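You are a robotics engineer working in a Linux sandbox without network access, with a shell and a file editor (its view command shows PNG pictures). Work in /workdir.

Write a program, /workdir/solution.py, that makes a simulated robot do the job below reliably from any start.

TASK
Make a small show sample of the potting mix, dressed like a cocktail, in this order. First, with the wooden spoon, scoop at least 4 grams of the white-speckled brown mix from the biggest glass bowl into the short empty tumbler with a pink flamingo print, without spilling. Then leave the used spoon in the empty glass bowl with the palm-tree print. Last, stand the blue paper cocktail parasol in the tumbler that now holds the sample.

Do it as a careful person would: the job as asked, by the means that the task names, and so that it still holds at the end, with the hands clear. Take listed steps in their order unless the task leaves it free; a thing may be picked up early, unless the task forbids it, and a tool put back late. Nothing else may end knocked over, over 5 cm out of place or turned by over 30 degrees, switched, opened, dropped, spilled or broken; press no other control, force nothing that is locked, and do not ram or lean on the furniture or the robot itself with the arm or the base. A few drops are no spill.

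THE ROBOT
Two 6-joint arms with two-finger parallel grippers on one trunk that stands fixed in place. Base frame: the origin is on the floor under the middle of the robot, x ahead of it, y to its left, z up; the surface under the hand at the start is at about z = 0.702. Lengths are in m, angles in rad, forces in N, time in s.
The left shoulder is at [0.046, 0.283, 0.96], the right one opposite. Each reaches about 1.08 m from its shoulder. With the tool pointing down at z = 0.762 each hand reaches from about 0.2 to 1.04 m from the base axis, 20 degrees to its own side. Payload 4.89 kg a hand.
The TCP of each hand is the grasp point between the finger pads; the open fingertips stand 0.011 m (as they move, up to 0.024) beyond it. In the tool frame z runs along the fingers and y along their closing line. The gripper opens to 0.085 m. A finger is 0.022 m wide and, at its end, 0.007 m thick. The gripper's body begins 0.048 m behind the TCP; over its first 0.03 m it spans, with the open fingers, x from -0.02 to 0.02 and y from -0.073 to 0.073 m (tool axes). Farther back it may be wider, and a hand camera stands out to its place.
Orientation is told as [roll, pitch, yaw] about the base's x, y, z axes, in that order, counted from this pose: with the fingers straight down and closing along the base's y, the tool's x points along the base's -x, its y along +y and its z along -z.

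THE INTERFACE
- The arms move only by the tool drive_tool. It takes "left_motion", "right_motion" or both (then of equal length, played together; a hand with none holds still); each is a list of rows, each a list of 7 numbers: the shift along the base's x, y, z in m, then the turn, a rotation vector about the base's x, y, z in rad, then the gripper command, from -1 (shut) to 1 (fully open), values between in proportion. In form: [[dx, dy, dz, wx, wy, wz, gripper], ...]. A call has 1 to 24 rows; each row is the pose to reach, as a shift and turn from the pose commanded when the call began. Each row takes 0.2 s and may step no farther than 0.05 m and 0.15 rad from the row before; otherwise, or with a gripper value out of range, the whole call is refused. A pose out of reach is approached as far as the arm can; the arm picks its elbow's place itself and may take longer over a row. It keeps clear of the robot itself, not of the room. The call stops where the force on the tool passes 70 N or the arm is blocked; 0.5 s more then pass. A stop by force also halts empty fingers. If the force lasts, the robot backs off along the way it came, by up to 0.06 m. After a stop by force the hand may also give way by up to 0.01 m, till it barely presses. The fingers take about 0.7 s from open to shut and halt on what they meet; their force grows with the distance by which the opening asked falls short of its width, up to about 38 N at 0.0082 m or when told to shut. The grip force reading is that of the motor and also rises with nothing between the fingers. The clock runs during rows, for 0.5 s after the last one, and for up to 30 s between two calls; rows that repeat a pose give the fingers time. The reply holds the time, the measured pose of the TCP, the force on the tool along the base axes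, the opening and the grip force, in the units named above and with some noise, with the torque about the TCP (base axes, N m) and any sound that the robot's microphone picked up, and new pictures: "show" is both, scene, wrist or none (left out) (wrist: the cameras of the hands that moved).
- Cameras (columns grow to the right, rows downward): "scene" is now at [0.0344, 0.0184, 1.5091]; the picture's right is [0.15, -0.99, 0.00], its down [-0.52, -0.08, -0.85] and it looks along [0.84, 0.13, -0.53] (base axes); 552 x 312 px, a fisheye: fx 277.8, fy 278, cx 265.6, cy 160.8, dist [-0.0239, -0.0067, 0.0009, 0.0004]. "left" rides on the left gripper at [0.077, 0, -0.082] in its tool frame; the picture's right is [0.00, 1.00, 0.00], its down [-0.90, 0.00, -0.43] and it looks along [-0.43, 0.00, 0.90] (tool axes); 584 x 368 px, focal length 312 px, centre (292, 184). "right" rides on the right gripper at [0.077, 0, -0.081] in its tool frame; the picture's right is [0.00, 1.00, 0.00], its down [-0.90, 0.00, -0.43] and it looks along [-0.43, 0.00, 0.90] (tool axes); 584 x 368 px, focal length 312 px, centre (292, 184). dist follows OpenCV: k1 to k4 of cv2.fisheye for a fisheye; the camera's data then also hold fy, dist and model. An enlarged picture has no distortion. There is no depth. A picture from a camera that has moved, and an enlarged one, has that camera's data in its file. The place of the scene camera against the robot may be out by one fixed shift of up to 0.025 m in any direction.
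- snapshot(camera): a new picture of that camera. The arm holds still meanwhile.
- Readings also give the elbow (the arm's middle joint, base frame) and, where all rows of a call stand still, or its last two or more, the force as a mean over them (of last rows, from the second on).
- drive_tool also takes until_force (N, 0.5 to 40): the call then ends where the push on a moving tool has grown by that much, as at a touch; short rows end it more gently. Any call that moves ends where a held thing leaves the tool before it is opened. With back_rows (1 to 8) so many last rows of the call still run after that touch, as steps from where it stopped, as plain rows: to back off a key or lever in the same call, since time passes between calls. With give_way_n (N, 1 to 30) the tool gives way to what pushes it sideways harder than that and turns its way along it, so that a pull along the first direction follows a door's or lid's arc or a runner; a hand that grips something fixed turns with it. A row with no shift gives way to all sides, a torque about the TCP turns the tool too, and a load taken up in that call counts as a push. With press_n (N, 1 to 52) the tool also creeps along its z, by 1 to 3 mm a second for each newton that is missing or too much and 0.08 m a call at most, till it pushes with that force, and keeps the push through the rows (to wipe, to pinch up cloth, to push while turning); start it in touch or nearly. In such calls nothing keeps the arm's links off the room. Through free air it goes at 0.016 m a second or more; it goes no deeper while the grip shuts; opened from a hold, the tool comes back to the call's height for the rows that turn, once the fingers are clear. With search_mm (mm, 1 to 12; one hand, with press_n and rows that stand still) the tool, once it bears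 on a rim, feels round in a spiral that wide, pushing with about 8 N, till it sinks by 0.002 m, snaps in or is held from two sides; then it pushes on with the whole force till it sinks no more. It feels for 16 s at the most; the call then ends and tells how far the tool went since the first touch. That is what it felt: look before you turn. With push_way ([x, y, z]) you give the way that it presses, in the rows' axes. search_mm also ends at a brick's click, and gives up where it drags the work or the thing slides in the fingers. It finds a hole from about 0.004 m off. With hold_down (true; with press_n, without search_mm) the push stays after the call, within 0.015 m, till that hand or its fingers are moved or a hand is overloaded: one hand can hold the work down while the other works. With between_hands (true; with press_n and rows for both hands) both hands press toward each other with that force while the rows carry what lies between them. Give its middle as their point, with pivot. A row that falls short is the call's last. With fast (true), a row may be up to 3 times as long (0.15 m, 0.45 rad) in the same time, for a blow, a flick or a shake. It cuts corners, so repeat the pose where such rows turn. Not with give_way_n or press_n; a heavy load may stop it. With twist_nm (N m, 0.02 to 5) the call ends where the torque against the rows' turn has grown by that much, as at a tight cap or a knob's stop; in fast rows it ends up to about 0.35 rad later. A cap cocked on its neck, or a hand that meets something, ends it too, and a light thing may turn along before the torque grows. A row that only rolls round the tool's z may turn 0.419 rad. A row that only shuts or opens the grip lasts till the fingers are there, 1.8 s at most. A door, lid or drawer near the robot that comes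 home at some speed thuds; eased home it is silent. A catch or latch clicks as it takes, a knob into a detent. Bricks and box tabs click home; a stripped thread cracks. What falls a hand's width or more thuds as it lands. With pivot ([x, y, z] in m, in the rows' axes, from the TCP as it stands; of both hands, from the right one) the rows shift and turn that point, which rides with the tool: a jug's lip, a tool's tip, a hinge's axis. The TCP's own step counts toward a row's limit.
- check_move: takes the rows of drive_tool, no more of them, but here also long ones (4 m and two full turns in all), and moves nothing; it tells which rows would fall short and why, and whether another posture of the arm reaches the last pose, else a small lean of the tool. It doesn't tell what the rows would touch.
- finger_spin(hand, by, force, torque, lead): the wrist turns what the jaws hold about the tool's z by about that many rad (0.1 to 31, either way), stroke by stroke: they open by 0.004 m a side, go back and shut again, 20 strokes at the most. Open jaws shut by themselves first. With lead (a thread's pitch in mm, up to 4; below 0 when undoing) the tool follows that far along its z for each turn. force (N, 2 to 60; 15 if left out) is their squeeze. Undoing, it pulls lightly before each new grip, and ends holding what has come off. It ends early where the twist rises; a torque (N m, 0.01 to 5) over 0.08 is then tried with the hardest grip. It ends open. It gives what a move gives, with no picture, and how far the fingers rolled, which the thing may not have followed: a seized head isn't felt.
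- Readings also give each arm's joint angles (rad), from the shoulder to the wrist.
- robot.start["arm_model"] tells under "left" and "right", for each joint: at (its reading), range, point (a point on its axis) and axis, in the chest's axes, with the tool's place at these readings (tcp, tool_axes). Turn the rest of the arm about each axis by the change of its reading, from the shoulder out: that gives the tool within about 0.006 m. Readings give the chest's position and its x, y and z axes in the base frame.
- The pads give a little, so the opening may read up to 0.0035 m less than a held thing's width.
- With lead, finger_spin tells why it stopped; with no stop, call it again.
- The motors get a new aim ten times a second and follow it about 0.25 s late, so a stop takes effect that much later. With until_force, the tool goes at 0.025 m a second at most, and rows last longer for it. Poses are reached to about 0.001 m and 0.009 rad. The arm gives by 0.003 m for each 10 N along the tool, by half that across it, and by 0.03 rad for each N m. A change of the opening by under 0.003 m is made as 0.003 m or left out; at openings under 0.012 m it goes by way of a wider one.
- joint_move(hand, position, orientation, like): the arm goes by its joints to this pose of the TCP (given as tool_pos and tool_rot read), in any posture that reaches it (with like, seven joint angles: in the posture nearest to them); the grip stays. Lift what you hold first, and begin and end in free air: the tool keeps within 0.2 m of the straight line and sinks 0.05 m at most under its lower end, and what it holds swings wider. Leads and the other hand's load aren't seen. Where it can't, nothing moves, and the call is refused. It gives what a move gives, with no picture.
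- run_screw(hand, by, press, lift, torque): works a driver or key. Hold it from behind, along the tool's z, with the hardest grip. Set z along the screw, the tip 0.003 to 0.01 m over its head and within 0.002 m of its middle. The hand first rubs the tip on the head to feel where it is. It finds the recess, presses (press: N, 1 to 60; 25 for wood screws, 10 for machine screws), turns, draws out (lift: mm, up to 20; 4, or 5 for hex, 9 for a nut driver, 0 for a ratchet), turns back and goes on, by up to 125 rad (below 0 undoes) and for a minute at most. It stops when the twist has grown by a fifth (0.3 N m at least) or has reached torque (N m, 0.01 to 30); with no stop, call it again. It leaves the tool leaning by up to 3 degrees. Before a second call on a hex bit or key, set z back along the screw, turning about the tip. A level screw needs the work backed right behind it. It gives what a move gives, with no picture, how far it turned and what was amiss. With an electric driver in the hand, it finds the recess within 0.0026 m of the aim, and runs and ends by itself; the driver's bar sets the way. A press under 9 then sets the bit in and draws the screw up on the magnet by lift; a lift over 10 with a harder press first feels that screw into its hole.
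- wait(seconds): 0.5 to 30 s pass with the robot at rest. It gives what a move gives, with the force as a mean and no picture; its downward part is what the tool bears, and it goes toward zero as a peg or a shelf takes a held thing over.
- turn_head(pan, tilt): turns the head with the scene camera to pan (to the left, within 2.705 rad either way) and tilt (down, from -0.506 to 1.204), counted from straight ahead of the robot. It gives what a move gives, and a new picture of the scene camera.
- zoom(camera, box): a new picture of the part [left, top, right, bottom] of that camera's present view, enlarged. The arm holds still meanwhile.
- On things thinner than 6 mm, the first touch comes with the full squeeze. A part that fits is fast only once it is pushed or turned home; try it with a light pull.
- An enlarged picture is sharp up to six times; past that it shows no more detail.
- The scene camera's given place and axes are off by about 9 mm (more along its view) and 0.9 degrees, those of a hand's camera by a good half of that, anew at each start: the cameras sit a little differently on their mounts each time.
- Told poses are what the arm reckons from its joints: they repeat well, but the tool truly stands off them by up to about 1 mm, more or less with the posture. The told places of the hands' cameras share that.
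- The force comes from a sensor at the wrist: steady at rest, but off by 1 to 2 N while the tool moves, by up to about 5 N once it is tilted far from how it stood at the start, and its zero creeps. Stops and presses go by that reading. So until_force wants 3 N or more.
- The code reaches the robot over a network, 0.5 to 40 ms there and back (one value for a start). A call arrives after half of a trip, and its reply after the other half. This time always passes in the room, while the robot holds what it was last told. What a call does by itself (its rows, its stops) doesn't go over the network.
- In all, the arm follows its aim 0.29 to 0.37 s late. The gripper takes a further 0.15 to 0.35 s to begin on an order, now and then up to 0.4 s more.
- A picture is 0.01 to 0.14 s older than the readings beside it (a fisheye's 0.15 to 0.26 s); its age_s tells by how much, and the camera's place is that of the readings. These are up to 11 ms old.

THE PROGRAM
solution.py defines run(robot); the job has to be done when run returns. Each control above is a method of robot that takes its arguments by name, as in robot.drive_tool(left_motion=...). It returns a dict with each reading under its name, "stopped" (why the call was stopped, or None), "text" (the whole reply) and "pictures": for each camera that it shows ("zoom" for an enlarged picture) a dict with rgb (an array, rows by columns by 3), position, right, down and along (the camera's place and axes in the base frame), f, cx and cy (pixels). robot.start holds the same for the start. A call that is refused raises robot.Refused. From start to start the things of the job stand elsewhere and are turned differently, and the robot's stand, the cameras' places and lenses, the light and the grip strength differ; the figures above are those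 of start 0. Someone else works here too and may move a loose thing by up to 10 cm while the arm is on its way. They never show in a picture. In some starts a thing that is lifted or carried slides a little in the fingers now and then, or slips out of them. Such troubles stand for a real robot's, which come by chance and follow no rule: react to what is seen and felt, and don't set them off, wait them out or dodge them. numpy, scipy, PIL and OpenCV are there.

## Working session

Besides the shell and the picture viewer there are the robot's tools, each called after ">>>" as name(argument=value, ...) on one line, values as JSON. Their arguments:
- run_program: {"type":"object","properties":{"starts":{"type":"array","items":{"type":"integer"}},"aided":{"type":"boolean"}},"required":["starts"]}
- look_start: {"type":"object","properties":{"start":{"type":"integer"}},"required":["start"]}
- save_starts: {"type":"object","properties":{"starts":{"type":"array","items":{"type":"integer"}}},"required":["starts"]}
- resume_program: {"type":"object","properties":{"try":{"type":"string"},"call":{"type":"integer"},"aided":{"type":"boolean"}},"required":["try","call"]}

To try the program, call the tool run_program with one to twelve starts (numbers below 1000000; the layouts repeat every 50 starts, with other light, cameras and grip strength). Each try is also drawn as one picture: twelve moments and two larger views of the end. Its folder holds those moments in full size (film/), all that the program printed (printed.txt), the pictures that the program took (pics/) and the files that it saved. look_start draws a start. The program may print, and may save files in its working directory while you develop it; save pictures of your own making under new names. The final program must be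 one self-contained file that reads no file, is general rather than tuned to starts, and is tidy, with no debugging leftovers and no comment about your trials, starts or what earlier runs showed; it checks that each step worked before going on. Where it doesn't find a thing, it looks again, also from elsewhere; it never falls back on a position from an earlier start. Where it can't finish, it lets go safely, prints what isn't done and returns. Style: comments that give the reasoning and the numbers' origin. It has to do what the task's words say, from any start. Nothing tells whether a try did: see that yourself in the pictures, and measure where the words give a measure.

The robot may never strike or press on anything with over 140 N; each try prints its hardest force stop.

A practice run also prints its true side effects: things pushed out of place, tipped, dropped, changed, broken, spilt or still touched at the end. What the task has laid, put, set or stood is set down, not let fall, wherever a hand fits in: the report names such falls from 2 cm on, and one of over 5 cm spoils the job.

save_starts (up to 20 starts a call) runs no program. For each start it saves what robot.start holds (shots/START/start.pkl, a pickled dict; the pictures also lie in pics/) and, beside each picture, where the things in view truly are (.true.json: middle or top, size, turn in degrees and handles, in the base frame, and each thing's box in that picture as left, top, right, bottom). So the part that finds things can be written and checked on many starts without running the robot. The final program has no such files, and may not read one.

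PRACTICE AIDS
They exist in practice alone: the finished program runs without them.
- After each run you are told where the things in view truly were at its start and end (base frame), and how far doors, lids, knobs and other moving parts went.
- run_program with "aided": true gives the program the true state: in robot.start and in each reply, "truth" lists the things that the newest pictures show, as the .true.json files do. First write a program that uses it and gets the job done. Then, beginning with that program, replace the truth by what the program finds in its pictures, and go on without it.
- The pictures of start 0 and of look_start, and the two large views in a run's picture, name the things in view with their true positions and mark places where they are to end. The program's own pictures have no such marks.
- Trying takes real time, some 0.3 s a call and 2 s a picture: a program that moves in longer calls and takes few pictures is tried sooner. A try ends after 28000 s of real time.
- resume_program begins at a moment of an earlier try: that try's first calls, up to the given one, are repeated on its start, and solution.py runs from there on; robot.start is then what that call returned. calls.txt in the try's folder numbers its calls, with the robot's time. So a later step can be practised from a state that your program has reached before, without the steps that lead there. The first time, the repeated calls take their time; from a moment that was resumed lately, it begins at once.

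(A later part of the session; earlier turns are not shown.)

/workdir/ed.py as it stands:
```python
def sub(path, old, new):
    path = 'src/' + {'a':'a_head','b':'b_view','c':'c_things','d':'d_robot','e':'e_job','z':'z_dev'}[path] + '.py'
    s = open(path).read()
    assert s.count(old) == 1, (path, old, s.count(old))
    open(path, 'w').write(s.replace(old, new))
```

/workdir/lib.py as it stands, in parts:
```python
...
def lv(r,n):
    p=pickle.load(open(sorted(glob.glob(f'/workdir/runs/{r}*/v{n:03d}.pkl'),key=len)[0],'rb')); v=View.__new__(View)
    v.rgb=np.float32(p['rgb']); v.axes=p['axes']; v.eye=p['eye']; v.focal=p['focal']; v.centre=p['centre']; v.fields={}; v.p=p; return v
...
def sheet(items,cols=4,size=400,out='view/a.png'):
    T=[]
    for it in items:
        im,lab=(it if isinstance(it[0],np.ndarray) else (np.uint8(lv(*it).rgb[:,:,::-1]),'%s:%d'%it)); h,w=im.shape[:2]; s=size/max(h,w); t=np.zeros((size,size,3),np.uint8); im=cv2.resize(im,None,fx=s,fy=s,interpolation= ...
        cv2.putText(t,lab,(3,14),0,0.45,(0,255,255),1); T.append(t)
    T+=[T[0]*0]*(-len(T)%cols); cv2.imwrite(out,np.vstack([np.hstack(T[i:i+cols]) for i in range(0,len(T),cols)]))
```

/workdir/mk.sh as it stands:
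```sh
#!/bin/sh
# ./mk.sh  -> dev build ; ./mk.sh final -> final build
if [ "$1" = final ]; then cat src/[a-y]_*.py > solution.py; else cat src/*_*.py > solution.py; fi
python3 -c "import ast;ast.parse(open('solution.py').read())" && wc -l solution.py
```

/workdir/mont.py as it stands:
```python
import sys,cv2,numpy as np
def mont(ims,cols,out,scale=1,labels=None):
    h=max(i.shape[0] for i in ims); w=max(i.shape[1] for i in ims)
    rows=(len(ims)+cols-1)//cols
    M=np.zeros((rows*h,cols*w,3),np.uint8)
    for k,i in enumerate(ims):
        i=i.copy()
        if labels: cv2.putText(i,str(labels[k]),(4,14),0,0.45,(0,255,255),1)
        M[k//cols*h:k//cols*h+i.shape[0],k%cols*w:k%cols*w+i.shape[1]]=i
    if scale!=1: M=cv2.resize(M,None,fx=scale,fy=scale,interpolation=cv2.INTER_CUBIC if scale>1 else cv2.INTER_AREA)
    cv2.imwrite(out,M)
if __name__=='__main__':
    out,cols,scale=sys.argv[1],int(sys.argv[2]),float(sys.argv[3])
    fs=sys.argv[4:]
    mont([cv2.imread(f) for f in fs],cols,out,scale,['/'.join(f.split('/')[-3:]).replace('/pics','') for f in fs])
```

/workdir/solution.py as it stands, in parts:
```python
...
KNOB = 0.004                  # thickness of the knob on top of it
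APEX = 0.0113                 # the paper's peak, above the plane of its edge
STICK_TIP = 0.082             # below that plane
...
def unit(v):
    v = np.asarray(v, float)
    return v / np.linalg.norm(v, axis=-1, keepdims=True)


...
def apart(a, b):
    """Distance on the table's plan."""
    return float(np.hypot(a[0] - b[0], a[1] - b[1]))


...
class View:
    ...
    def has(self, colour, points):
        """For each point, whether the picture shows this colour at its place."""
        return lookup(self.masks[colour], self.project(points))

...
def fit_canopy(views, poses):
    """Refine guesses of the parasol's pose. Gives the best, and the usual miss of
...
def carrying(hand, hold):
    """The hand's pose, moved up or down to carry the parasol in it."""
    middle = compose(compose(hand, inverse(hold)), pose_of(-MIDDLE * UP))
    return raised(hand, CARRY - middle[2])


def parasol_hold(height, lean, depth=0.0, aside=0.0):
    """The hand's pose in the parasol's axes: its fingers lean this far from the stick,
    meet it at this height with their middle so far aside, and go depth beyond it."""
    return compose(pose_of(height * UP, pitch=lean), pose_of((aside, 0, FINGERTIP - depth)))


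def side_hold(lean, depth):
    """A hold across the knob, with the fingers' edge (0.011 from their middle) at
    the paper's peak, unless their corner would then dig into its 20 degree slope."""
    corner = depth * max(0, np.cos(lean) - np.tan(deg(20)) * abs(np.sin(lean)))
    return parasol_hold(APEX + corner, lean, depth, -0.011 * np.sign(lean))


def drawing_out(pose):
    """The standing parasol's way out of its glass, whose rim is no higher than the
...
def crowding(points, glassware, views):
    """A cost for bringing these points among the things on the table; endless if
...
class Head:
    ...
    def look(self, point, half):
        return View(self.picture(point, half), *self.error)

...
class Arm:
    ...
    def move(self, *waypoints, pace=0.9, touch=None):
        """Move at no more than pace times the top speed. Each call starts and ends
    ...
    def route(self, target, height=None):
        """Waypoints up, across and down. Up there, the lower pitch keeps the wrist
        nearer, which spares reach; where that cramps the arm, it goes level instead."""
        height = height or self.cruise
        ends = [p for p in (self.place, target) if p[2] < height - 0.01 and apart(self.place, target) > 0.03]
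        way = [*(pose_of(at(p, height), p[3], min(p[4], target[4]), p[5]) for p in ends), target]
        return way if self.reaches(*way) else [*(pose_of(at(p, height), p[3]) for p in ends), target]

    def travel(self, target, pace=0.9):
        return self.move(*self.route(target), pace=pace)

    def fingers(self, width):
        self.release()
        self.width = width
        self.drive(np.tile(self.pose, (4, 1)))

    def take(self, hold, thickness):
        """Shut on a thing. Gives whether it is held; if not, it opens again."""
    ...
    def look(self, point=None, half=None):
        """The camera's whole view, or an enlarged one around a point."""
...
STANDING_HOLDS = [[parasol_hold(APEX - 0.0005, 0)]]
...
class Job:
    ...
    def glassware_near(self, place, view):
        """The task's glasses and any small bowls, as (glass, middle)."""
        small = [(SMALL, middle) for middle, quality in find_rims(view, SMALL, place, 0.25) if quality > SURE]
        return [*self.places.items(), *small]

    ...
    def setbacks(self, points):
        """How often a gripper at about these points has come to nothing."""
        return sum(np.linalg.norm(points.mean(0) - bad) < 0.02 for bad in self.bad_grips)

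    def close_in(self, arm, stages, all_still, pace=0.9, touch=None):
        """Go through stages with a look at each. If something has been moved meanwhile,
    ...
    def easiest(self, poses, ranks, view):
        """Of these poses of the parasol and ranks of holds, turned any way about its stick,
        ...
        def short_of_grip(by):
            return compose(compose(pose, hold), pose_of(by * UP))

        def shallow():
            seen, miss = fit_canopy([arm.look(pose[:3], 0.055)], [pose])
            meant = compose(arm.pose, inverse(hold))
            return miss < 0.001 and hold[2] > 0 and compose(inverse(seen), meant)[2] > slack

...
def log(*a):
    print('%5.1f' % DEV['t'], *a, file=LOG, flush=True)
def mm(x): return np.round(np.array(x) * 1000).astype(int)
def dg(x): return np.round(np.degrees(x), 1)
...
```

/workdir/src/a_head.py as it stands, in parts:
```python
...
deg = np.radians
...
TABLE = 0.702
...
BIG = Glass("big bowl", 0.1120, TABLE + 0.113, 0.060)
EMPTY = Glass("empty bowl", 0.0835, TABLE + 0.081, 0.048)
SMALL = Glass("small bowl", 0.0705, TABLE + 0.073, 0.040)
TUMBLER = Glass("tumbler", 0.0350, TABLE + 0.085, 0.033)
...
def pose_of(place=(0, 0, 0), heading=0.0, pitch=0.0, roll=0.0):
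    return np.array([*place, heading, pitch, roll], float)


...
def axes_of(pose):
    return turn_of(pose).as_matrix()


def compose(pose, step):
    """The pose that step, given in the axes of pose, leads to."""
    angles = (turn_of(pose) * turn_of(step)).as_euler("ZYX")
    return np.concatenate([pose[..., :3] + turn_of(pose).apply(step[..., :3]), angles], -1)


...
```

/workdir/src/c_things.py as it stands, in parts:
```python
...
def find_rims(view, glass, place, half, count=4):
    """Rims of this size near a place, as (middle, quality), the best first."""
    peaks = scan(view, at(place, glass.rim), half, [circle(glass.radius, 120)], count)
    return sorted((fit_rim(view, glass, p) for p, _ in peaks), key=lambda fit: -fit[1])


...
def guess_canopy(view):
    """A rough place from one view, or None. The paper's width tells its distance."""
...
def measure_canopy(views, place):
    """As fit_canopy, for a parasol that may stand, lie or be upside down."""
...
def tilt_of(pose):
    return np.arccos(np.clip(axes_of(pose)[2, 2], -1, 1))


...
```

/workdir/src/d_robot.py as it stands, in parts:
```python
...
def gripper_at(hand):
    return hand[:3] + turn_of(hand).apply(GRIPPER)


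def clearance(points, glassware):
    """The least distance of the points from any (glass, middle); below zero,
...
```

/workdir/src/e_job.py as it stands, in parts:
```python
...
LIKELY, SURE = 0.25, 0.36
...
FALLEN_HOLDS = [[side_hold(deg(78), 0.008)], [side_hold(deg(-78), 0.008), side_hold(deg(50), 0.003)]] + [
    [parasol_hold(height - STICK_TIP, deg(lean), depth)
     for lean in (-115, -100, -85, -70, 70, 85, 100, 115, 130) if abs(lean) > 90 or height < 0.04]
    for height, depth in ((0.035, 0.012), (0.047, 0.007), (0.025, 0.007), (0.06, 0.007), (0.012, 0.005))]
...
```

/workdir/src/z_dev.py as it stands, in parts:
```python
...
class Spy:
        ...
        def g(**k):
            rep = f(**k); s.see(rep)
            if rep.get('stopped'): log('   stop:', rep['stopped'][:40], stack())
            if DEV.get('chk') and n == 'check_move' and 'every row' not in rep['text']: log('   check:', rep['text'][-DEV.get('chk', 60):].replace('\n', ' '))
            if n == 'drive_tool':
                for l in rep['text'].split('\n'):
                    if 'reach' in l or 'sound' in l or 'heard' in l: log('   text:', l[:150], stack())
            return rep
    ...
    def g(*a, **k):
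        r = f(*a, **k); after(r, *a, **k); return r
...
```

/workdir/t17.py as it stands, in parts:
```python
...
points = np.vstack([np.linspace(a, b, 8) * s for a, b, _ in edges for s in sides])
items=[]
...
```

```bash
cd /workdir && cat loads.py lib.py | head -80; cat kin.py | head -60
```

```text
exec(open('lib.py').read())
import re,sys
def crop(v,pt,half,size=300):
    c=v.project(pt); r=half*v.pixels_per_m(pt)
    M=np.array([[size/2/r,0,size/2-c[0]*size/2/r],[0,size/2/r,size/2-c[1]*size/2/r]])
    return cv2.warpAffine(np.uint8(v.rgb[:,:,::-1]),M,(size,size),flags=cv2.INTER_CUBIC)
if __name__=='__main__':
  items=[]
  for f in sorted(glob.glob('runs/%s_*/log.txt'%sys.argv[1])):
    r=f.split('/')[1]
    for n in [int(m) for m in re.findall(r'scooped (\d+)',open(f).read())][:int(sys.argv[2])]:
        for k in (0,2):
            v=lv(r,n+k); sp=compose(v.p['right'],inverse(v.p['hold']))
            items.append((crop(v,spoon_point(sp,0.035),0.065),f'{r[4:]} {n+k}'))
  sheet(items,cols=4,size=300)
import glob,pickle,time,sys
exec(''.join(open(f).read() for f in sorted(glob.glob('/workdir/src/[a-y]_*.py'))))
from mont import mont
def ld(r,n): return pickle.load(open(f'/workdir/runs/{r}/{n}.pkl','rb'))
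def tru(p,name):
    ts=[t for t in (p.get('truth') or []) if t['name']==name]
    return min(ts,key=lambda t:t['centre'][0]) if ts else None
TN,MN,BN,SN,PN='flamingo tumbler','medium palm-print bowl','big palm-print bowl','wooden spoon','paper cocktail parasol'
def hview(p,err,hand=None):
    if hand is None: ax=np.array([p[k] for k in('right','down','along')]).T
    else: ax=axes_of(hpose(p,hand))@CAMERA_AXES
    return View(p,ax@axes_of(err)@ax.T,ax@err[:3])
def hpose(p,h): return np.r_[p['last'][h+'_tool_pos'],p['last'][h+'_tool_rot'][::-1]]
def tspoon(t):
    c,h=np.array(t['centre']),np.array(t['handles'][0]); return c,h
def draw(v,P,im=None,col=(0,255,0),s=1):
    im=cv2.resize(np.uint8(v.rgb[:,:,::-1]),None,fx=s,fy=s,interpolation=cv2.INTER_CUBIC) if im is None else im
    for u in v.project(np.asarray(P).reshape(-1,3))*s:
        if np.abs(u).max()<5000: cv2.circle(im,(int(u[0]),int(u[1])),1,col,-1)
    return im
def wrap(a): return (a+np.pi)%(2*np.pi)-np.pi
np.set_printoptions(suppress=True,linewidth=200,precision=3)
def lv(r,n):
    p=pickle.load(open(sorted(glob.glob(f'/workdir/runs/{r}*/v{n:03d}.pkl'),key=len)[0],'rb')); v=View.__new__(View)
    v.rgb=np.float32(p['rgb']); v.axes=p['axes']; v.eye=p['eye']; v.focal=p['focal']; v.centre=p['centre']; v.fields={}; v.p=p; return v
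mm=lambda x:np.round(np.array(x)*1000,1)
def sheet(items,cols=4,size=400,out='view/a.png'):
    T=[]
    for it in items:
        im,lab=(it if isinstance(it[0],np.ndarray) else (np.uint8(lv(*it).rgb[:,:,::-1]),'%s:%d'%it)); h,w=im.shape[:2]; s=size/max(h,w); t=np.zeros((size,size,3),np.uint8); im=cv2.resize(im,None,fx=s,fy=s,interpolation=cv2.INTER_AREA); t[:im.shape[0],:im.shape[1]]=im[:size,:size]
        cv2.putText(t,lab,(3,14),0,0.45,(0,255,255),1); T.append(t)
    T+=[T[0]*0]*(-len(T)%cols); cv2.imwrite(out,np.vstack([np.hstack(T[i:i+cols]) for i in range(0,len(T),cols)]))
import numpy as np,pickle
from scipy.spatial.transform import Rotation as Rot
from base import *
M=pickle.load(open('shots/0/start.pkl','rb'))['arm_model']
CH=np.array([0,0,0.96]); J=[0,1,3,4,5,6]
def fk(h,q):
    m=M[h]; R=np.eye(3); t=np.zeros(3); pts=[];ax=[]
    for k,j in enumerate(J):
        a=unit(m['axis'][j]); p=np.array(m['point'][j])
        pts.append(R@p+t+CH); ax.append(R@a)
        Rj=Rot.from_rotvec(a*(q[k]-m['at'][j])).as_matrix()
        t=t+R@(p-Rj@p); R=R@Rj
    return R@np.array(m['tcp'])+t+CH, R@np.array(m['tool_axes']).T, np.array(pts),np.array(ax)
def ik(h,p,R,q=None):
    m=M[h]; lo,hi=np.array(m['range'])[J].T
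    q=np.array(m['at'])[J] if q is None else q.copy()
    for it in range(100):
        p0,Ra,pts,ax=fk(h,q)
        e=np.r_[p-p0,0.3*Rot.from_matrix(R@Ra.T).as_rotvec()]
        if np.linalg.norm(e)<1e-4: break
        Jm=np.vstack([np.cross(ax,p0-pts).T,0.3*ax.T])
        dq=Jm.T@np.linalg.solve(Jm@Jm.T+1e-4*np.eye(6),e)
        q=np.clip(q+dq*min(1,0.25/np.abs(dq).max()),lo,hi)
    return q,np.linalg.norm(e)
def Rz(a): return Rot.from_euler('z',a).as_matrix()
def Ry(a): return Rot.from_euler('y',a).as_matrix()
def Rx(a): return Rot.from_euler('x',a).as_matrix()
def tool(tip,h,th,L,a):
    S=Rz(h)@Ry(th); R=S@Ry(-a)@R0
    return np.array(tip)-S[:,0]*L-R[:,2]*0.015,R
if __name__=='__main__':
    d=np.radians
    for B in [(0.95,-0.006),(0.95,-0.106),(0.85,-0.106)]:
      for L,a in [(0.16,30),(0.2,20),(0.2,30),(0.24,15),(0.24,20),(0.24,30)]:
        for h in [0,15,30]:
            u=np.array([np.cos(d(h)),np.sin(d(h)),0]); out=[]
            for r,z,th in [(-0.04,0.84,45),(-0.04,0.77,45),(-0.0,0.74,38),(0.05,0.74,27),(0.08,0.77,18),(0.08,0.84,0)]:
                p,R=tool(np.array([*B,z])+u*r,d(h),d(th),L,d(a)); q,e=ik('right',p,R)
                out.append('%.2f'%q[2] if e<1e-3 else 'X%.0f'%(e*1000))
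            print(B,L,a,h,out)
```

```bash
cd /workdir && grep canopy runs/074_start3/log.txt | sed -n 8,20p | cut -c1-120; cat > t35.py <<'EOF'
exec(open('loads.py').read().split("if __name__")[0])
for r in ('074_start3','074_start2'):
    for f in sorted(glob.glob('runs/%s/v*.pkl'%r))[:26]:
        p=pickle.load(open(f,'rb')); print(f[-7:-4],p['cam'],p['stack'][-40:],p['rgb'].shape[:2],round(p['t']),end=' | ')
    print()
EOF
python3 t35.py
```

```text
 23.0   canopy 10 3 [856 117 858] 29.0 28 miss 0.2 [0 0 1]
 26.7   canopy 11 1 [854 117 859] 29.0 33 miss 0.3 [-1  5 -1]
 46.5   canopy 16 2 [768 113 729] 110.7 70 miss 0.2 [-2  3 61]
 46.5   canopy 16 2 [768 113 729] 69.3 70 miss 0.2 [-2 -3  4]
 50.2   canopy 18 1 [766 115 733] 69.3 70 miss 0.1 [ 2 -2  0]
 50.2   canopy 18 1 [766 115 733] 69.3 70 miss 0.1 [ 2 -2  0]
 59.5   canopy 20 2 [768 113 728] 110.7 70 miss 0.3 [-2  3 60]
 59.5   canopy 20 2 [768 113 728] 69.3 70 miss 0.3 [-2 -3  4]
 63.3   canopy 22 1 [766 115 732] 69.3 70 miss 0.1 [ 1 -2  1]
 63.3   canopy 22 1 [766 115 732] 69.3 70 miss 0.1 [ 1 -2  1]
 67.6   canopy 23 1 [766 116 731] 69.3 70 miss 0.1 [ 0 -1  1]
 67.6   canopy 23 2 [766 116 730] 69.7 70 miss 0.2 [-1 -1  2]
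 74.6   canopy 25 2 [768 113 728] 69.2 70 miss 0.3 [-2 -3  4]
001 head  (552, 552) 11 | 002 head  (552, 552) 11 | 003 head find_parasol>overviews (552, 552) 11 | 004 head find_parasol>overviews (552, 552) 11 | 005 left find_parasol>measure_parasol (368, 584) 16 | 006 left find_parasol>measure_parasol (368, 584) 18 | 007 left take_parasol (368, 584) 18 | 008 left take_parasol>close_in (368, 584) 21 | 009 left take_parasol>close_in (368, 584) 22 | 010 left take_parasol>close_in (368, 584) 23 | 011 left take_parasol (368, 584) 27 | 012 head  (552, 552) 41 | 013 head stand_parasol>find_parasol>overviews (552, 552) 41 | 014 head stand_parasol>find_parasol>overviews (552, 552) 41 | 015 left and_parasol>find_parasol>measure_parasol (368, 584) 45 | 016 left and_parasol>find_parasol>measure_parasol (368, 584) 46 | 017 left stand_parasol>take_parasol (368, 584) 46 | 018 left stand_parasol>take_parasol>close_in (368, 584) 50 | 019 left and_parasol>find_parasol>measure_parasol (368, 584) 58 | 020 left and_parasol>find_parasol>measure_parasol (368, 584) 60 | 021 left stand_parasol>take_parasol (368, 584) 60 | 022 left stand_parasol>take_parasol>close_in (368, 584) 63 | 023 left stand_parasol>take_parasol>close_in (368, 584) 68 | 024 left and_parasol>find_parasol>measure_parasol (368, 584) 73 | 025 left and_parasol>find_parasol>measure_parasol (368, 584) 75 | 026 left stand_parasol>take_parasol (368, 584) 75 | 
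001 head  (552, 552) 11 | 002 head  (552, 552) 11 | 003 head find_parasol>overviews (552, 552) 11 | 004 head find_parasol>overviews (552, 552) 11 | 005 left find_parasol>measure_parasol (368, 584) 17 | 006 left find_parasol>measure_parasol (368, 584) 18 | 007 left take_parasol (368, 584) 18 | 008 left take_parasol>close_in (368, 584) 21 | 009 left take_parasol>close_in (368, 584) 22 | 010 left take_parasol>close_in (368, 584) 23 | 011 left take_parasol (368, 584) 26 | 012 head  (552, 552) 41 | 013 head stand_parasol>find_parasol>overviews (552, 552) 41 | 014 head stand_parasol>find_parasol>overviews (552, 552) 41 | 015 left and_parasol>find_parasol>measure_parasol (368, 584) 45 | 016 left and_parasol>find_parasol>measure_parasol (368, 584) 47 | 017 left stand_parasol>take_parasol (368, 584) 47 | 018 left and_parasol>find_parasol>measure_parasol (368, 584) 49 | 019 left and_parasol>find_parasol>measure_parasol (368, 584) 50 | 020 left stand_parasol>take_parasol (368, 584) 50 | 021 left and_parasol>find_parasol>measure_parasol (368, 584) 52 | 022 left and_parasol>find_parasol>measure_parasol (368, 584) 54 | 023 left stand_parasol>take_parasol (368, 584) 54 | 024 left and_parasol>find_parasol>measure_parasol (368, 584) 56 | 025 left and_parasol>find_parasol>measure_parasol (368, 584) 57 | 026 left stand_parasol>take_parasol (368, 584) 57 | 
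```

```bash
cd /workdir && cat > t35.py <<'EOF'
exec(open('loads.py').read().split("if __name__")[0])
sheet([('074_start3',14),('074_start3',17),('074_start3',18),('074_start3',23)],cols=2,size=560)
EOF
python3 t35.py; python3 - <<'EOF'
import json,glob
d=json.load(open(glob.glob('/workdir/shots/3/pics/*scene.true.json')[0]))
for t in (d if isinstance(d,list) else d['things']): print(t['name'],t.get('centre'),t.get('size'))
EOF
```

```text
wooden spoon [0.421, -0.089, 0.71] [0.299, 0.048, 0.016]
big palm-print bowl [0.85, -0.106, 0.758] [0.227, 0.227, 0.113]
flamingo tumbler [0.283, -0.039, 0.745] [0.073, 0.071, 0.085]
medium palm-print bowl [0.625, -0.175, 0.742] [0.17, 0.17, 0.081]
paper cocktail parasol [0.871, 0.119, 0.83] [0.067, 0.067, 0.1]
small flamingo bowl [0.66, 0.195, 0.738] [0.144, 0.144, 0.073]
palm-print tumbler [0.69, 0.335, 0.745] [0.073, 0.071, 0.085]
plain glass tumbler [0.565, 0.325, 0.745] [0.073, 0.071, 0.085]
flamingo stirrer [0.888, 0.129, 0.808] [0.021, 0.006, 0.196]
potted tradescantia [0.859, 0.259, 0.863] [0.268, 0.2, 0.323]
spotted paper straw [0.892, 0.115, 0.825] [0.007, 0.006, 0.23]
flour scoop [0.515, 0.13, 0.723] [0.219, 0.075, 0.041]
small palm-print bowl [0.675, 0.025, 0.738] [0.144, 0.144, 0.073]
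tall flamingo glass [0.879, 0.12, 0.782] [0.062, 0.06, 0.16]
small nursery pot [0.545, -0.42, 0.744] [0.095, 0.095, 0.085]
potted climbing plant [0.74, -0.37, 0.815] [0.302, 0.312, 0.226]
```

View /workdir/view/a.png

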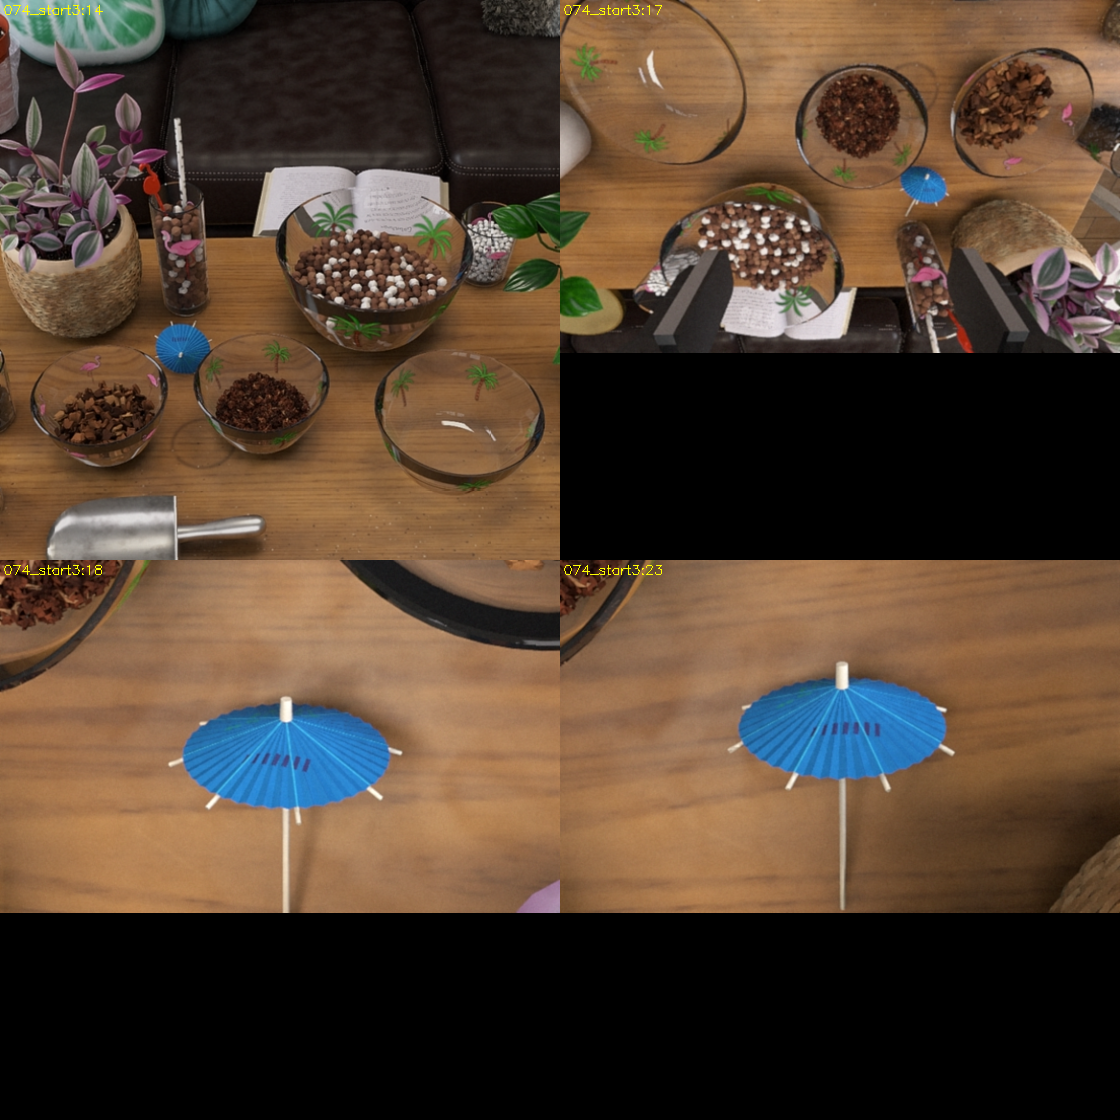

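```bash
cd /workdir && cat > t35.py <<'EOF'
exec(open('loads.py').read().split("if __name__")[0])
r='074_start3'
v=lv(r,17); a,b=lv(r,15),lv(r,16)
pose,miss=measure_canopy([a,b],guess_canopy(a)); print(pose[:3],np.degrees(tilt_of(pose)),axes_of(pose)[:,2])
places={g:v.p['places'][g.name] for g in (BIG,EMPTY,TUMBLER)}
small=[(SMALL,m) for m,q in find_rims(v,SMALL,pose,0.25) if q>SURE]; print(small)
gl=[*places.items(),*small]
for rank,holds in enumerate(FALLEN_HOLDS):
  for h in holds:
    out=[]
    for turn in range(0,360,15):
        hand=compose(pose,compose(pose_of(heading=deg(turn)),h)); pts=gripper_at(hand)
        if tilt_of(hand)>deg(70): continue
        cl=min(clearance(pts+back*axes_of(hand)[:,2],gl) for back in (0,.06,.12))
        if pts[:,2].min()<TABLE+0.001 or cl<-0.01: continue
        out.append('%s c%d'%(np.round(np.degrees(hand[3:])).astype(int).tolist(),cl*1000))
    if out: print(rank,int(np.degrees(h[4])),int(h[2]*1000),*out)
EOF
python3 t35.py
```

```text
[0.768 0.113 0.729] 69.33160345273298 [-0.928  0.116  0.353]
[(Glass(name='small bowl', radius=0.0705, rim=0.7749999999999999, floor=0.04), array([0.675, 0.022, 0.775])), (Glass(name='small bowl', radius=0.0705, rim=0.7749999999999999, floor=0.04), array([0.661, 0.189, 0.775]))]
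0 78 25 [-18, 14, 54] c-9 [-15, 12, 40] c-7 [-13, 10, 26] c-5 [-10, 9, 12] c-3 [-7, 9, -2] c4 [-3, 9, -17] c5 [-1, 10, -31] c0 [2, 12, -45] c-6 [4, 15, -59] c-9
1 -78 25 [173, -9, 2] c4 [177, -9, 17] c5 [179, -10, 31] c0 [-178, -12, 45] c-6 [-176, -15, 59] c-9 [162, -14, -54] c-9 [165, -12, -40] c-7 [167, -10, -26] c-5 [170, -9, -12] c-3
1 49 34 [-40, -3, 52] c-9 [-33, -10, 40] c-6 [-25, -15, 27] c-5 [-16, -18, 12] c-3 [-5, -19, -3] c-3 [5, -18, -17] c-5 [14, -14, -31] c-6 [21, -8, -44] c-8 [28, 0, -56] c-9
3 -80 -37 [172, -31, 3] c30
3 80 -37 [-8, 31, -3] c30
5 -65 -29 [171, -46, 3] c30 [-180, -45, -17] c-1
5 -80 -24 [172, -31, 3] c32 [169, -30, 19] c48 [175, -30, -14] c0
5 80 -24 [-5, 30, 14] c0 [-8, 31, -3] c32 [-11, 30, -19] c48
5 65 -29 [0, 45, 17] c-1 [-9, 46, -3] c30
5 49 -32 [9, 59, 23] c3 [-10, 61, -5] c28
```

```bash
cd /workdir && awk '/DROPPED 0.7/{f=1} f' runs/074_start0/log.txt | sed 's/np.int64//;s/np.float64//;s/array//' | tr -s ' ' | cut -c1-120 | head -75
```

```text
194.4 DROPPED 0.7464508821168601 ([0.48, 0.015, 0.72], 70)
200.1 canopy 70 2 [452 16 728] 69.8 70 miss 0.1 [-2 2 3]
200.1 canopy 70 2 [452 16 728] 110.2 70 miss 0.1 [-2 -2 62]
200.1 easiest 7 ((-43), (70.0), ([0.9, 0.2, 0.3]))
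202.9 canopy 72 1 [451 16 733] 69.8 70 miss 0.1 [2 1 1]
202.9 canopy 72 1 [451 16 733] 69.8 70 miss 0.1 [2 1 1]
207.2 canopy 73 1 [451 15 731] 69.8 70 miss 0.1 [0 1 2]
207.2 canopy 73 2 [452 16 731] 69.8 70 miss 0.1 [1 1 2]
209.9 canopy 74 1 [451 15 731] 69.8 70 miss 0.1 [1 0 2]
209.9 canopy 74 3 [452 15 731] 69.9 70 miss 0.1 [1 1 2]
212.2 canopy 75 1 [451 15 731] 69.9 70 miss 0.1 [0 0 2]
212.2 canopy 75 4 [452 15 731] 69.8 70 miss 0.2 [0 1 2]
214.1 stop: stopped in row 2 (left hand): the force stand_parasol>take_parasol
216.1 canopy 76 1 [451 16 731] 69.8 71 miss 0.1 [-1 0 2]
218.6 parasol taken True 0.0035 [0 0 2]
218.6 easiest 1 None
218.6 parasol set -150.0 False
218.6 easiest 1 ((-43), (70.0), ([90., -5., 0.]))
231.8 * MOVED paper cocktail parasol [ 0 3 -7] tilt 70 stand_parasol>lay_parasol
243.2 canopy 80 2 [422 182 729] 69.8 70 miss 0.1 [-1 1 2]
243.2 canopy 80 2 [422 182 729] 110.3 70 miss 0.1 [-1 -1 62]
243.2 easiest 7 ((-51), (-70.0), ([-90. , -0.2, -1.1]))
251.5 canopy 82 1 [421 172 711] 69.8 70 miss 0.1 [-1 22 -1]
251.5 parasol taken False 0.0199 
260.7 canopy 84 2 [422 182 729] 69.8 70 miss 0.2 [-1 -2 2]
260.7 canopy 84 2 [422 182 729] 110.3 70 miss 0.1 [-1 2 62]
260.7 easiest 7 ((34), (50.0), ([ 90.3, -19.8, 0.1]))
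266.2 canopy 86 1 [420 181 733] 69.8 70 miss 0.1 [ 2 0 -1]
266.2 canopy 86 1 [420 181 733] 69.8 70 miss 0.1 [ 2 0 -1]
270.4 canopy 87 1 [421 181 732] 69.8 70 miss 0.1 [1 0 0]
270.4 canopy 87 2 [420 182 731] 68.9 70 miss 0.2 [0 0 1]
273.2 canopy 88 1 [421 182 731] 68.9 70 miss 0.1 [0 0 1]
273.2 canopy 88 3 [421 183 731] 68.7 70 miss 0.2 [0 0 2]
275.5 canopy 89 1 [421 182 731] 68.7 70 miss 0.2 [-1 0 2]
275.5 canopy 89 4 [421 183 731] 68.6 70 miss 0.2 [-1 0 2]
279.1 canopy 90 1 [421 186 731] 68.6 70 miss 0.1 [-1 -1 2]
282.4 parasol taken False 0.0199 
292.3 canopy 92 2 [422 185 729] 69.6 70 miss 0.2 [-2 2 1]
292.3 canopy 92 2 [422 185 729] 110.4 70 miss 0.2 [-2 -2 63]
292.3 easiest 7 ((34), (50.0), ([ 89.7, -19.6, 1. ]))
297.6 canopy 94 1 [420 184 733] 69.6 70 miss 0.1 [ 0 -1 -1]
297.6 canopy 94 1 [420 184 733] 69.6 70 miss 0.1 [ 0 -1 -1]
301.8 canopy 95 1 [420 185 732] 69.6 70 miss 0.1 [ 0 -1 0]
301.8 canopy 95 2 [420 185 732] 69.9 70 miss 0.1 [ 0 -1 -1]
304.5 canopy 96 1 [421 185 731] 69.9 70 miss 0.1 [0 0 0]
304.5 canopy 96 3 [420 185 731] 69.4 70 miss 0.1 [0 0 0]
306.9 canopy 97 1 [421 186 730] 69.4 70 miss 0.1 [-1 1 1]
306.9 canopy 97 4 [420 186 731] 69.0 70 miss 0.2 [0 0 1]
310.4 * MOVED paper cocktail parasol [-7 5 1] tilt 69 stand_parasol>take_parasol
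310.4 canopy 98 1 [417 191 731] 69.0 69 miss 0.2 [-4 0 2]
313.5 parasol taken False 0.0199 
323.5 canopy 100 2 [414 190 728] 69.6 70 miss 0.1 [-3 -2 2]
323.5 canopy 100 2 [414 190 728] 110.4 70 miss 0.1 [-3 2 62]
323.5 easiest 7 ((34), (50.0), ([ 93.4, -19.6, 1.6]))
329.1 canopy 102 1 [412 189 733] 69.6 70 miss 0.1 [ 1 0 -1]
329.1 canopy 102 1 [412 189 733] 69.6 70 miss 0.1 [ 1 0 -1]
333.3 canopy 103 1 [413 189 732] 69.6 70 miss 0.1 [ 1 -1 0]
333.3 canopy 103 2 [413 190 731] 69.3 70 miss 0.2 [0 0 1]
336.0 canopy 104 1 [413 190 731] 69.3 70 miss 0.1 [ 0 -1 1]
336.0 canopy 104 3 [413 190 731] 69.3 70 miss 0.2 [ 0 -1 1]
338.3 canopy 105 1 [413 190 730] 69.3 70 miss 0.2 [ 0 -1 2]
338.3 canopy 105 4 [413 191 731] 68.9 70 miss 0.2 [ 0 -1 2]
341.9 * MOVED paper cocktail parasol [0 4 1] tilt 70 stand_parasol>take_parasol
341.9 canopy 106 1 [413 194 731] 68.9 70 miss 0.1 [-1 -1 2]
345.4 parasol taken False 0.0199 
355.8 canopy 108 2 [414 194 729] 69.7 70 miss 0.1 [-2 -1 2]
355.8 canopy 108 2 [414 194 729] 110.3 70 miss 0.1 [-2 1 62]
355.8 easiest 7 ((-38), (80.0), ([94.5, 30.3, 1.6]))
364.5 canopy 110 1 [413 187 711] 69.7 70 miss 0.1 [-21 0 1]
364.5 parasol taken False 0.0199 
374.1 canopy 112 2 [414 195 728] 69.5 70 miss 0.2 [-2 -1 3]
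374.1 canopy 112 2 [414 195 728] 110.5 70 miss 0.2 [-2 1 62]
374.1 easiest 7 ((34), (50.0), ([ 93.5, -19.5, 1.6]))
379.6 canopy 114 1 [412 193 733] 69.5 70 miss 0.1 [ 1 1 -1]
379.6 canopy 114 1 [412 193 733] 69.5 70 miss 0.1 [ 1 1 -1]
```

```bash
cd /workdir && for s in 5 0; do awk '/DROPPED 0 /{f=1} f' runs/074_start$s/log.txt | sed 's/np.int64//;s/np.float64//;s/array//' | tr -s ' ' | cut -c1-120 | head -26; done
```

```text
 39.9 DROPPED 0 ([0.844, 0.167, 0.72], 70)
 45.1 canopy 16 2 [818 168 731] 69.4 70 miss 0.2 [ 1 -2 4]
 45.1 canopy 16 2 [818 168 731] 110.6 70 miss 0.2 [ 1 2 61]
 45.1 easiest 7 ((25), (78.0), ([-5.4, 8.6, -2. ]))
 48.2 canopy 18 1 [816 169 733] 69.4 70 miss 0.1 [ 2 -1 1]
 48.2 canopy 18 1 [816 169 733] 69.4 70 miss 0.1 [ 2 -1 1]
 52.5 canopy 19 1 [815 169 732] 69.4 70 miss 0.1 [ 1 -1 1]
 52.5 canopy 19 2 [816 169 731] 69.4 70 miss 0.3 [ 0 -1 2]
 55.3 canopy 20 1 [814 169 731] 69.4 70 miss 0.2 [ 0 -1 1]
 55.3 canopy 20 3 [816 169 730] 69.4 70 miss 0.4 [ 0 -1 2]
 57.6 canopy 21 1 [837 166 704] 69.4 70 miss 4.3 [-18 -1 31]
 61.1 * MOVED paper cocktail parasol [ 5 -3 1] tilt 70 stand_parasol>take_parasol
 61.1 canopy 22 1 [936 72 526] 69.4 70 miss 1.9 [-152 -77 191]
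 63.6 parasol taken True 0.0032 [-1 2 -3]
 63.6 easiest 1 ((25), (78.0), ([ 49.4, 71.6, -11.2]))
 68.4 track 24 tumbler 0.0 q 0.68 [0 0]
 69.5 track 25 tumbler 0.0 q 0.61 [0 0]
 73.4 stop: stopped in row 2 (left hand): the force stand_parasol>set_parasol
 75.4 * MOVED paper cocktail parasol [-5 4 -1] tilt 13 stand_parasol>set_parasol
 76.9 * MOVED paper cocktail parasol [11 9 -4] tilt 27 stand_parasol>set_parasol
 76.9 parasol set -150.0 [ 8 13 -7]
 83.5 canopy 27 2 [386 -39 779] 24.1 27 miss 0.5 [ 1 -2 6]
 83.5 canopy 27 2 [386 -39 779] 155.9 27 miss 0.5 [ 1 2 59]
 83.5 track 28 tumbler 0.0 q 0.48 [0 0]
 83.5 easiest 1 None
 83.5 parasol taken False 0.0848 
 39.3 DROPPED 0 ([0.843, 0.114, 0.72], 70)
 44.9 canopy 16 2 [816 119 731] 110.0 70 miss 0.4 [ 1 -3 62]
 44.9 canopy 16 2 [816 119 731] 70.0 70 miss 0.4 [1 3 3]
 44.9 easiest 7 ((25), (78.0), ([-4.7, 8. , -1.6]))
 48.2 canopy 18 1 [813 119 733] 70.0 70 miss 0.2 [2 2 0]
 48.2 canopy 18 1 [813 119 733] 70.0 70 miss 0.2 [2 2 0]
 52.4 canopy 19 1 [812 118 732] 70.0 70 miss 0.2 [ 1 1 -1]
 52.4 canopy 19 2 [814 118 730] 69.6 70 miss 0.2 [-1 2 1]
 55.2 canopy 20 1 [813 118 731] 69.6 70 miss 0.2 [0 1 0]
 55.2 canopy 20 3 [813 118 731] 70.2 70 miss 0.2 [0 1 0]
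 57.5 canopy 21 1 [814 118 730] 70.2 70 miss 1.8 [-1 1 1]
 60.8 canopy 22 1 [931 44 572] 70.2 70 miss 3.5 [-111 -58 171]
 63.2 parasol taken True 0.0035 [-1 0 -1]
 63.2 easiest 1 ((25), (78.0), ([ 49.4, 71.6, -11.2]))
 68.1 track 24 tumbler 0.0 q 0.70 [0 0]
 69.2 track 25 tumbler 0.0 q 0.58 [0 0]
 76.0 parasol set -150.0 [-2 0 -1]
 82.6 canopy 27 2 [360 -37 791] 9.9 9 miss 0.2 [2 0 1]
 82.6 canopy 27 2 [360 -37 791] 170.0 9 miss 0.2 [ 2 0 63]
 82.6 track 28 tumbler 0.0 q 0.48 [0 0]
 94.0 canopy 33 2 [360 -37 791] 11.8 9 miss 0.2 [ 3 -1 1]
 94.0 canopy 33 2 [360 -37 791] 168.2 9 miss 0.3 [ 3 1 64]
 94.0 easiest 1 ((35), (0.0), ([-1.2, -7.3, 9.3]))
 97.2 canopy 35 1 [359 -38 795] 11.8 9 miss 0.3 [ 3 -1 -3]
 97.2 canopy 35 1 [359 -38 795] 11.8 9 miss 0.2 [ 3 -1 -3]
 98.3 canopy 36 1 [359 -38 793] 11.8 9 miss 0.3 [ 3 -1 -1]
```

```bash
cd /workdir && cp -r src src_bak9 && python3 - <<'EOF'
from ed import sub
sub('d', '''    is surely free of them where a camera sees bare wood behind it."""
    room = clearance(points, glassware)
    doubt = np.mean((points[:, 2] < BIG.rim) * (1 - np.max([v.has("wood", points) for v in views], 0)))
''', '''    is surely free of them where a camera sees bare wood, or the parasol, behind it."""
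    room = clearance(points, glassware)
    free = np.max([view.has(colour, points) for view in views for colour in ("wood", "blue")], 0)
    doubt = np.mean((points[:, 2] < BIG.rim) * (1 - free))
''')
sub('d', '''    def travel(self, target, pace=0.9):
        return self.move(*self.route(target), pace=pace)
''', '''    def travel(self, target, pace=0.9, touch=None):
        """As move, along a route. A touch is only felt for on the way down."""
        way = self.route(target)
        if touch and len(way) > 1:
            self.move(*way[:-1], pace=pace)
            way = way[-1:]
        return self.move(*way, pace=pace, touch=touch)
''')
sub('c', '''def side_hold(lean, depth):
    """A hold across the knob, with the fingers' edge (0.011 from their middle) at
    the paper's peak, unless their corner would then dig into its 20 degree slope."""
    corner = depth * max(0, np.cos(lean) - np.tan(deg(20)) * abs(np.sin(lean)))
    return parasol_hold(APEX + corner, lean, depth, -0.011 * np.sign(lean))


''', '')
sub('e', '''# A fallen one is taken across the knob, or else by the stick: deeply, or less so where a
# glass or the table is close. Their leans keep the fingers off the paper.
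FALLEN_HOLDS = [[side_hold(deg(78), 0.008)], [side_hold(deg(-78), 0.008), side_hold(deg(50), 0.003)]] + [
    [parasol_hold(height - STICK_TIP, deg(lean), depth)
     for lean in (-115, -100, -85, -70, 70, 85, 100, 115, 130) if abs(lean) > 90 or height < 0.04]
    for height, depth in ((0.035, 0.012), (0.047, 0.007), (0.025, 0.007), (0.06, 0.007), (0.012, 0.005))]
''', '''# A fallen one is taken across the knob, with the fingers' edge (0.011 from their middle)
# just clear of the paper. Failing that it is taken by the stick: deeply, or less so where
# a glass or the table is close. All these leans keep the fingers off the paper's slope.
FALLEN_HOLDS = [[parasol_hold(APEX + 0.0015, deg(78 * side), 0.008, -0.011 * side)] for side in (1, -1)]
FALLEN_HOLDS += [[parasol_hold(height - STICK_TIP, deg(lean), depth)
                  for lean in (-115, -100, -85, -70, 70, 85, 100, 115, 130) if abs(lean) > 90 or height < 0.04]
                 for height, depth in ((0.035, 0.012), (0.047, 0.007), (0.025, 0.007), (0.06, 0.007), (0.012, 0.005))]
''')
sub('e', '''        """How often a gripper at about these points has come to nothing."""
        return sum(np.linalg.norm(points.mean(0) - bad) < 0.02 for bad in self.bad_grips)
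''', '''        """How often a gripper at these points, or within 0.04 of them, has come to nothing."""
        return sum(max(0, 1 - np.linalg.norm(points.mean(0) - bad) / 0.04) for bad in self.bad_grips)
''')
sub('e', '''            free = arm.move(stage, pace=pace, touch=touch) if way_back else arm.travel(stage, pace=pace)
            if not (free and all_still()):
''', '''            go = arm.move if way_back else arm.travel
            if not (go(stage, pace=pace, touch=touch) and all_still()):
''')
sub('e', '''    def easiest(self, poses, ranks, view):
        """Of these poses of the parasol and ranks of holds, turned any way about its stick,
        the best pair in reach: with the hand upright, ahead, on its own side, and its way
        in clear of the things in view. Gives None twice if there is none."""
        arm = self.left
        glassware = self.glassware_near(poses[0], view) if poses else []
''', '''    def easiest(self, poses, ranks, view=None):
        """Of these poses of the parasol and ranks of holds, turned any way about its stick,
        the best pair in reach: with the hand upright, ahead and on its own side, and its
        way in clear of the things in the view, if any. Gives None twice if there is none."""
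        arm = self.left
        glassware = view and self.glassware_near(poses[0], view)
''')
sub('e', '''for back in (0, 0.06, 0.12)]
            return (2 * tilt_of(hand) + 0.2 * abs(hand[3]) + 2 * apart(wrist, arm.rest)
                    + sum(crowding(stage, glassware, [view]) for stage in way_in) + 3 * self.setbacks(points))
''', '''for back in (0, 0.06, 0.12) if view]
            return (2 * tilt_of(hand) + 0.2 * abs(hand[3]) + 2 * apart(wrist, arm.rest)
                    + sum(crowding(stage, glassware, [view]) for stage in way_in) + 2 * self.setbacks(points))
''')
sub('e', '''        _, hold = self.easiest([pose], STANDING_HOLDS if stands else FALLEN_HOLDS, arm.look())
        if hold is None:
''', '''        _, hold = self.easiest([pose], STANDING_HOLDS) if stands else self.easiest([pose], FALLEN_HOLDS, arm.look())
        if hold is None:
''')
sub('e', '''            """The looks on the way in also measure it anew, and better. The fingers
            may hide much of a fallen one."""
            nonlocal pose
            view = arm.look(pose[:3], 0.055)
            seen, miss = fit_canopy([view], [pose])
            if miss > 0.001:
                return not stands
''', '''            """The looks on the way in also measure it anew, and better. But a fallen
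            one may be hidden by the fingers, or show too little of its paper edge-on."""
            nonlocal pose
            view = arm.look(pose[:3], 0.055)
            seen, miss = fit_canopy([view], [pose])
            if miss > 0.001 or abs(unit(view.eye - pose[:3]) @ axes_of(pose)[:, 2]) < 0.2:
                return not stands
''')
sub('e', '''        try:
            # A fallen one may lie by tall things, so the hand feels its way down to it.
            stages = (0.11, 0.06, 0.02) if stands else (0.2, 0.11, 0.06, 0.02)
            if not self.close_in(arm, map(short_of_grip, stages), still, touch=None if stands else 4):
                if not stands:
                    self.bad_grips.append(gripper_at(short_of_grip(0)).mean(0))
                return None
            arm.move(short_of_grip(0), touch=3)
        except OutOfReach:
            return None
        if not arm.take(pose_of(), KNOB) or shallow():
            arm.fingers(0.02)
            arm.move(short_of_grip(0.11))
            return None
        way = [compose(p, hold) for p in drawing_out(pose)] if stands else [short_of_grip(0.05)]
        arm.move(*way, carrying(way[-1], hold), pace=0.6)
        arm.cruise = TABLE
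        return hold
''', '''        with suppress(OutOfReach):
            # A fallen one may lie by tall things, so the hand feels its way down to it.
            if self.close_in(arm, map(short_of_grip, (0.11, 0.06, 0.02)), still, touch=None if stands else 4):
                arm.move(short_of_grip(0), touch=3)
                if not arm.take(pose_of(), KNOB) or shallow():
                    arm.fingers(0.02)
                    arm.move(short_of_grip(0.11))
        if arm.taken_at is None:
            self.bad_grips += [] if stands else [gripper_at(short_of_grip(0)).mean(0)]
            return None
        way = [compose(p, hold) for p in drawing_out(pose)] if stands else [short_of_grip(0.05)]
        arm.move(*way, carrying(way[-1], hold), pace=0.6)
        arm.cruise = TABLE
        return hold
''')
sub('e', "for heading in deg([90, 120, -90, -120])]", "for heading in deg(range(90, 271, 45))]")
sub('z', "lambda r, s, p, h, v: log('  easiest', len(h), None if r[1] is None else (mm(r[1][2]), dg(r[1][4]), dg(compose(*r)[3:]))))", "lambda r, s, p, h, v=None: log('  easiest', len(h), *(['None'] if r[1] is None else (mm(r[1][2]), dg(r[1][4]), dg(compose(*r)[3:])))))")
EOF
./mk.sh && (echo DROPS=2; cat exp_drop4.py) >> solution.py
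```

```text
1554 solution.py
```

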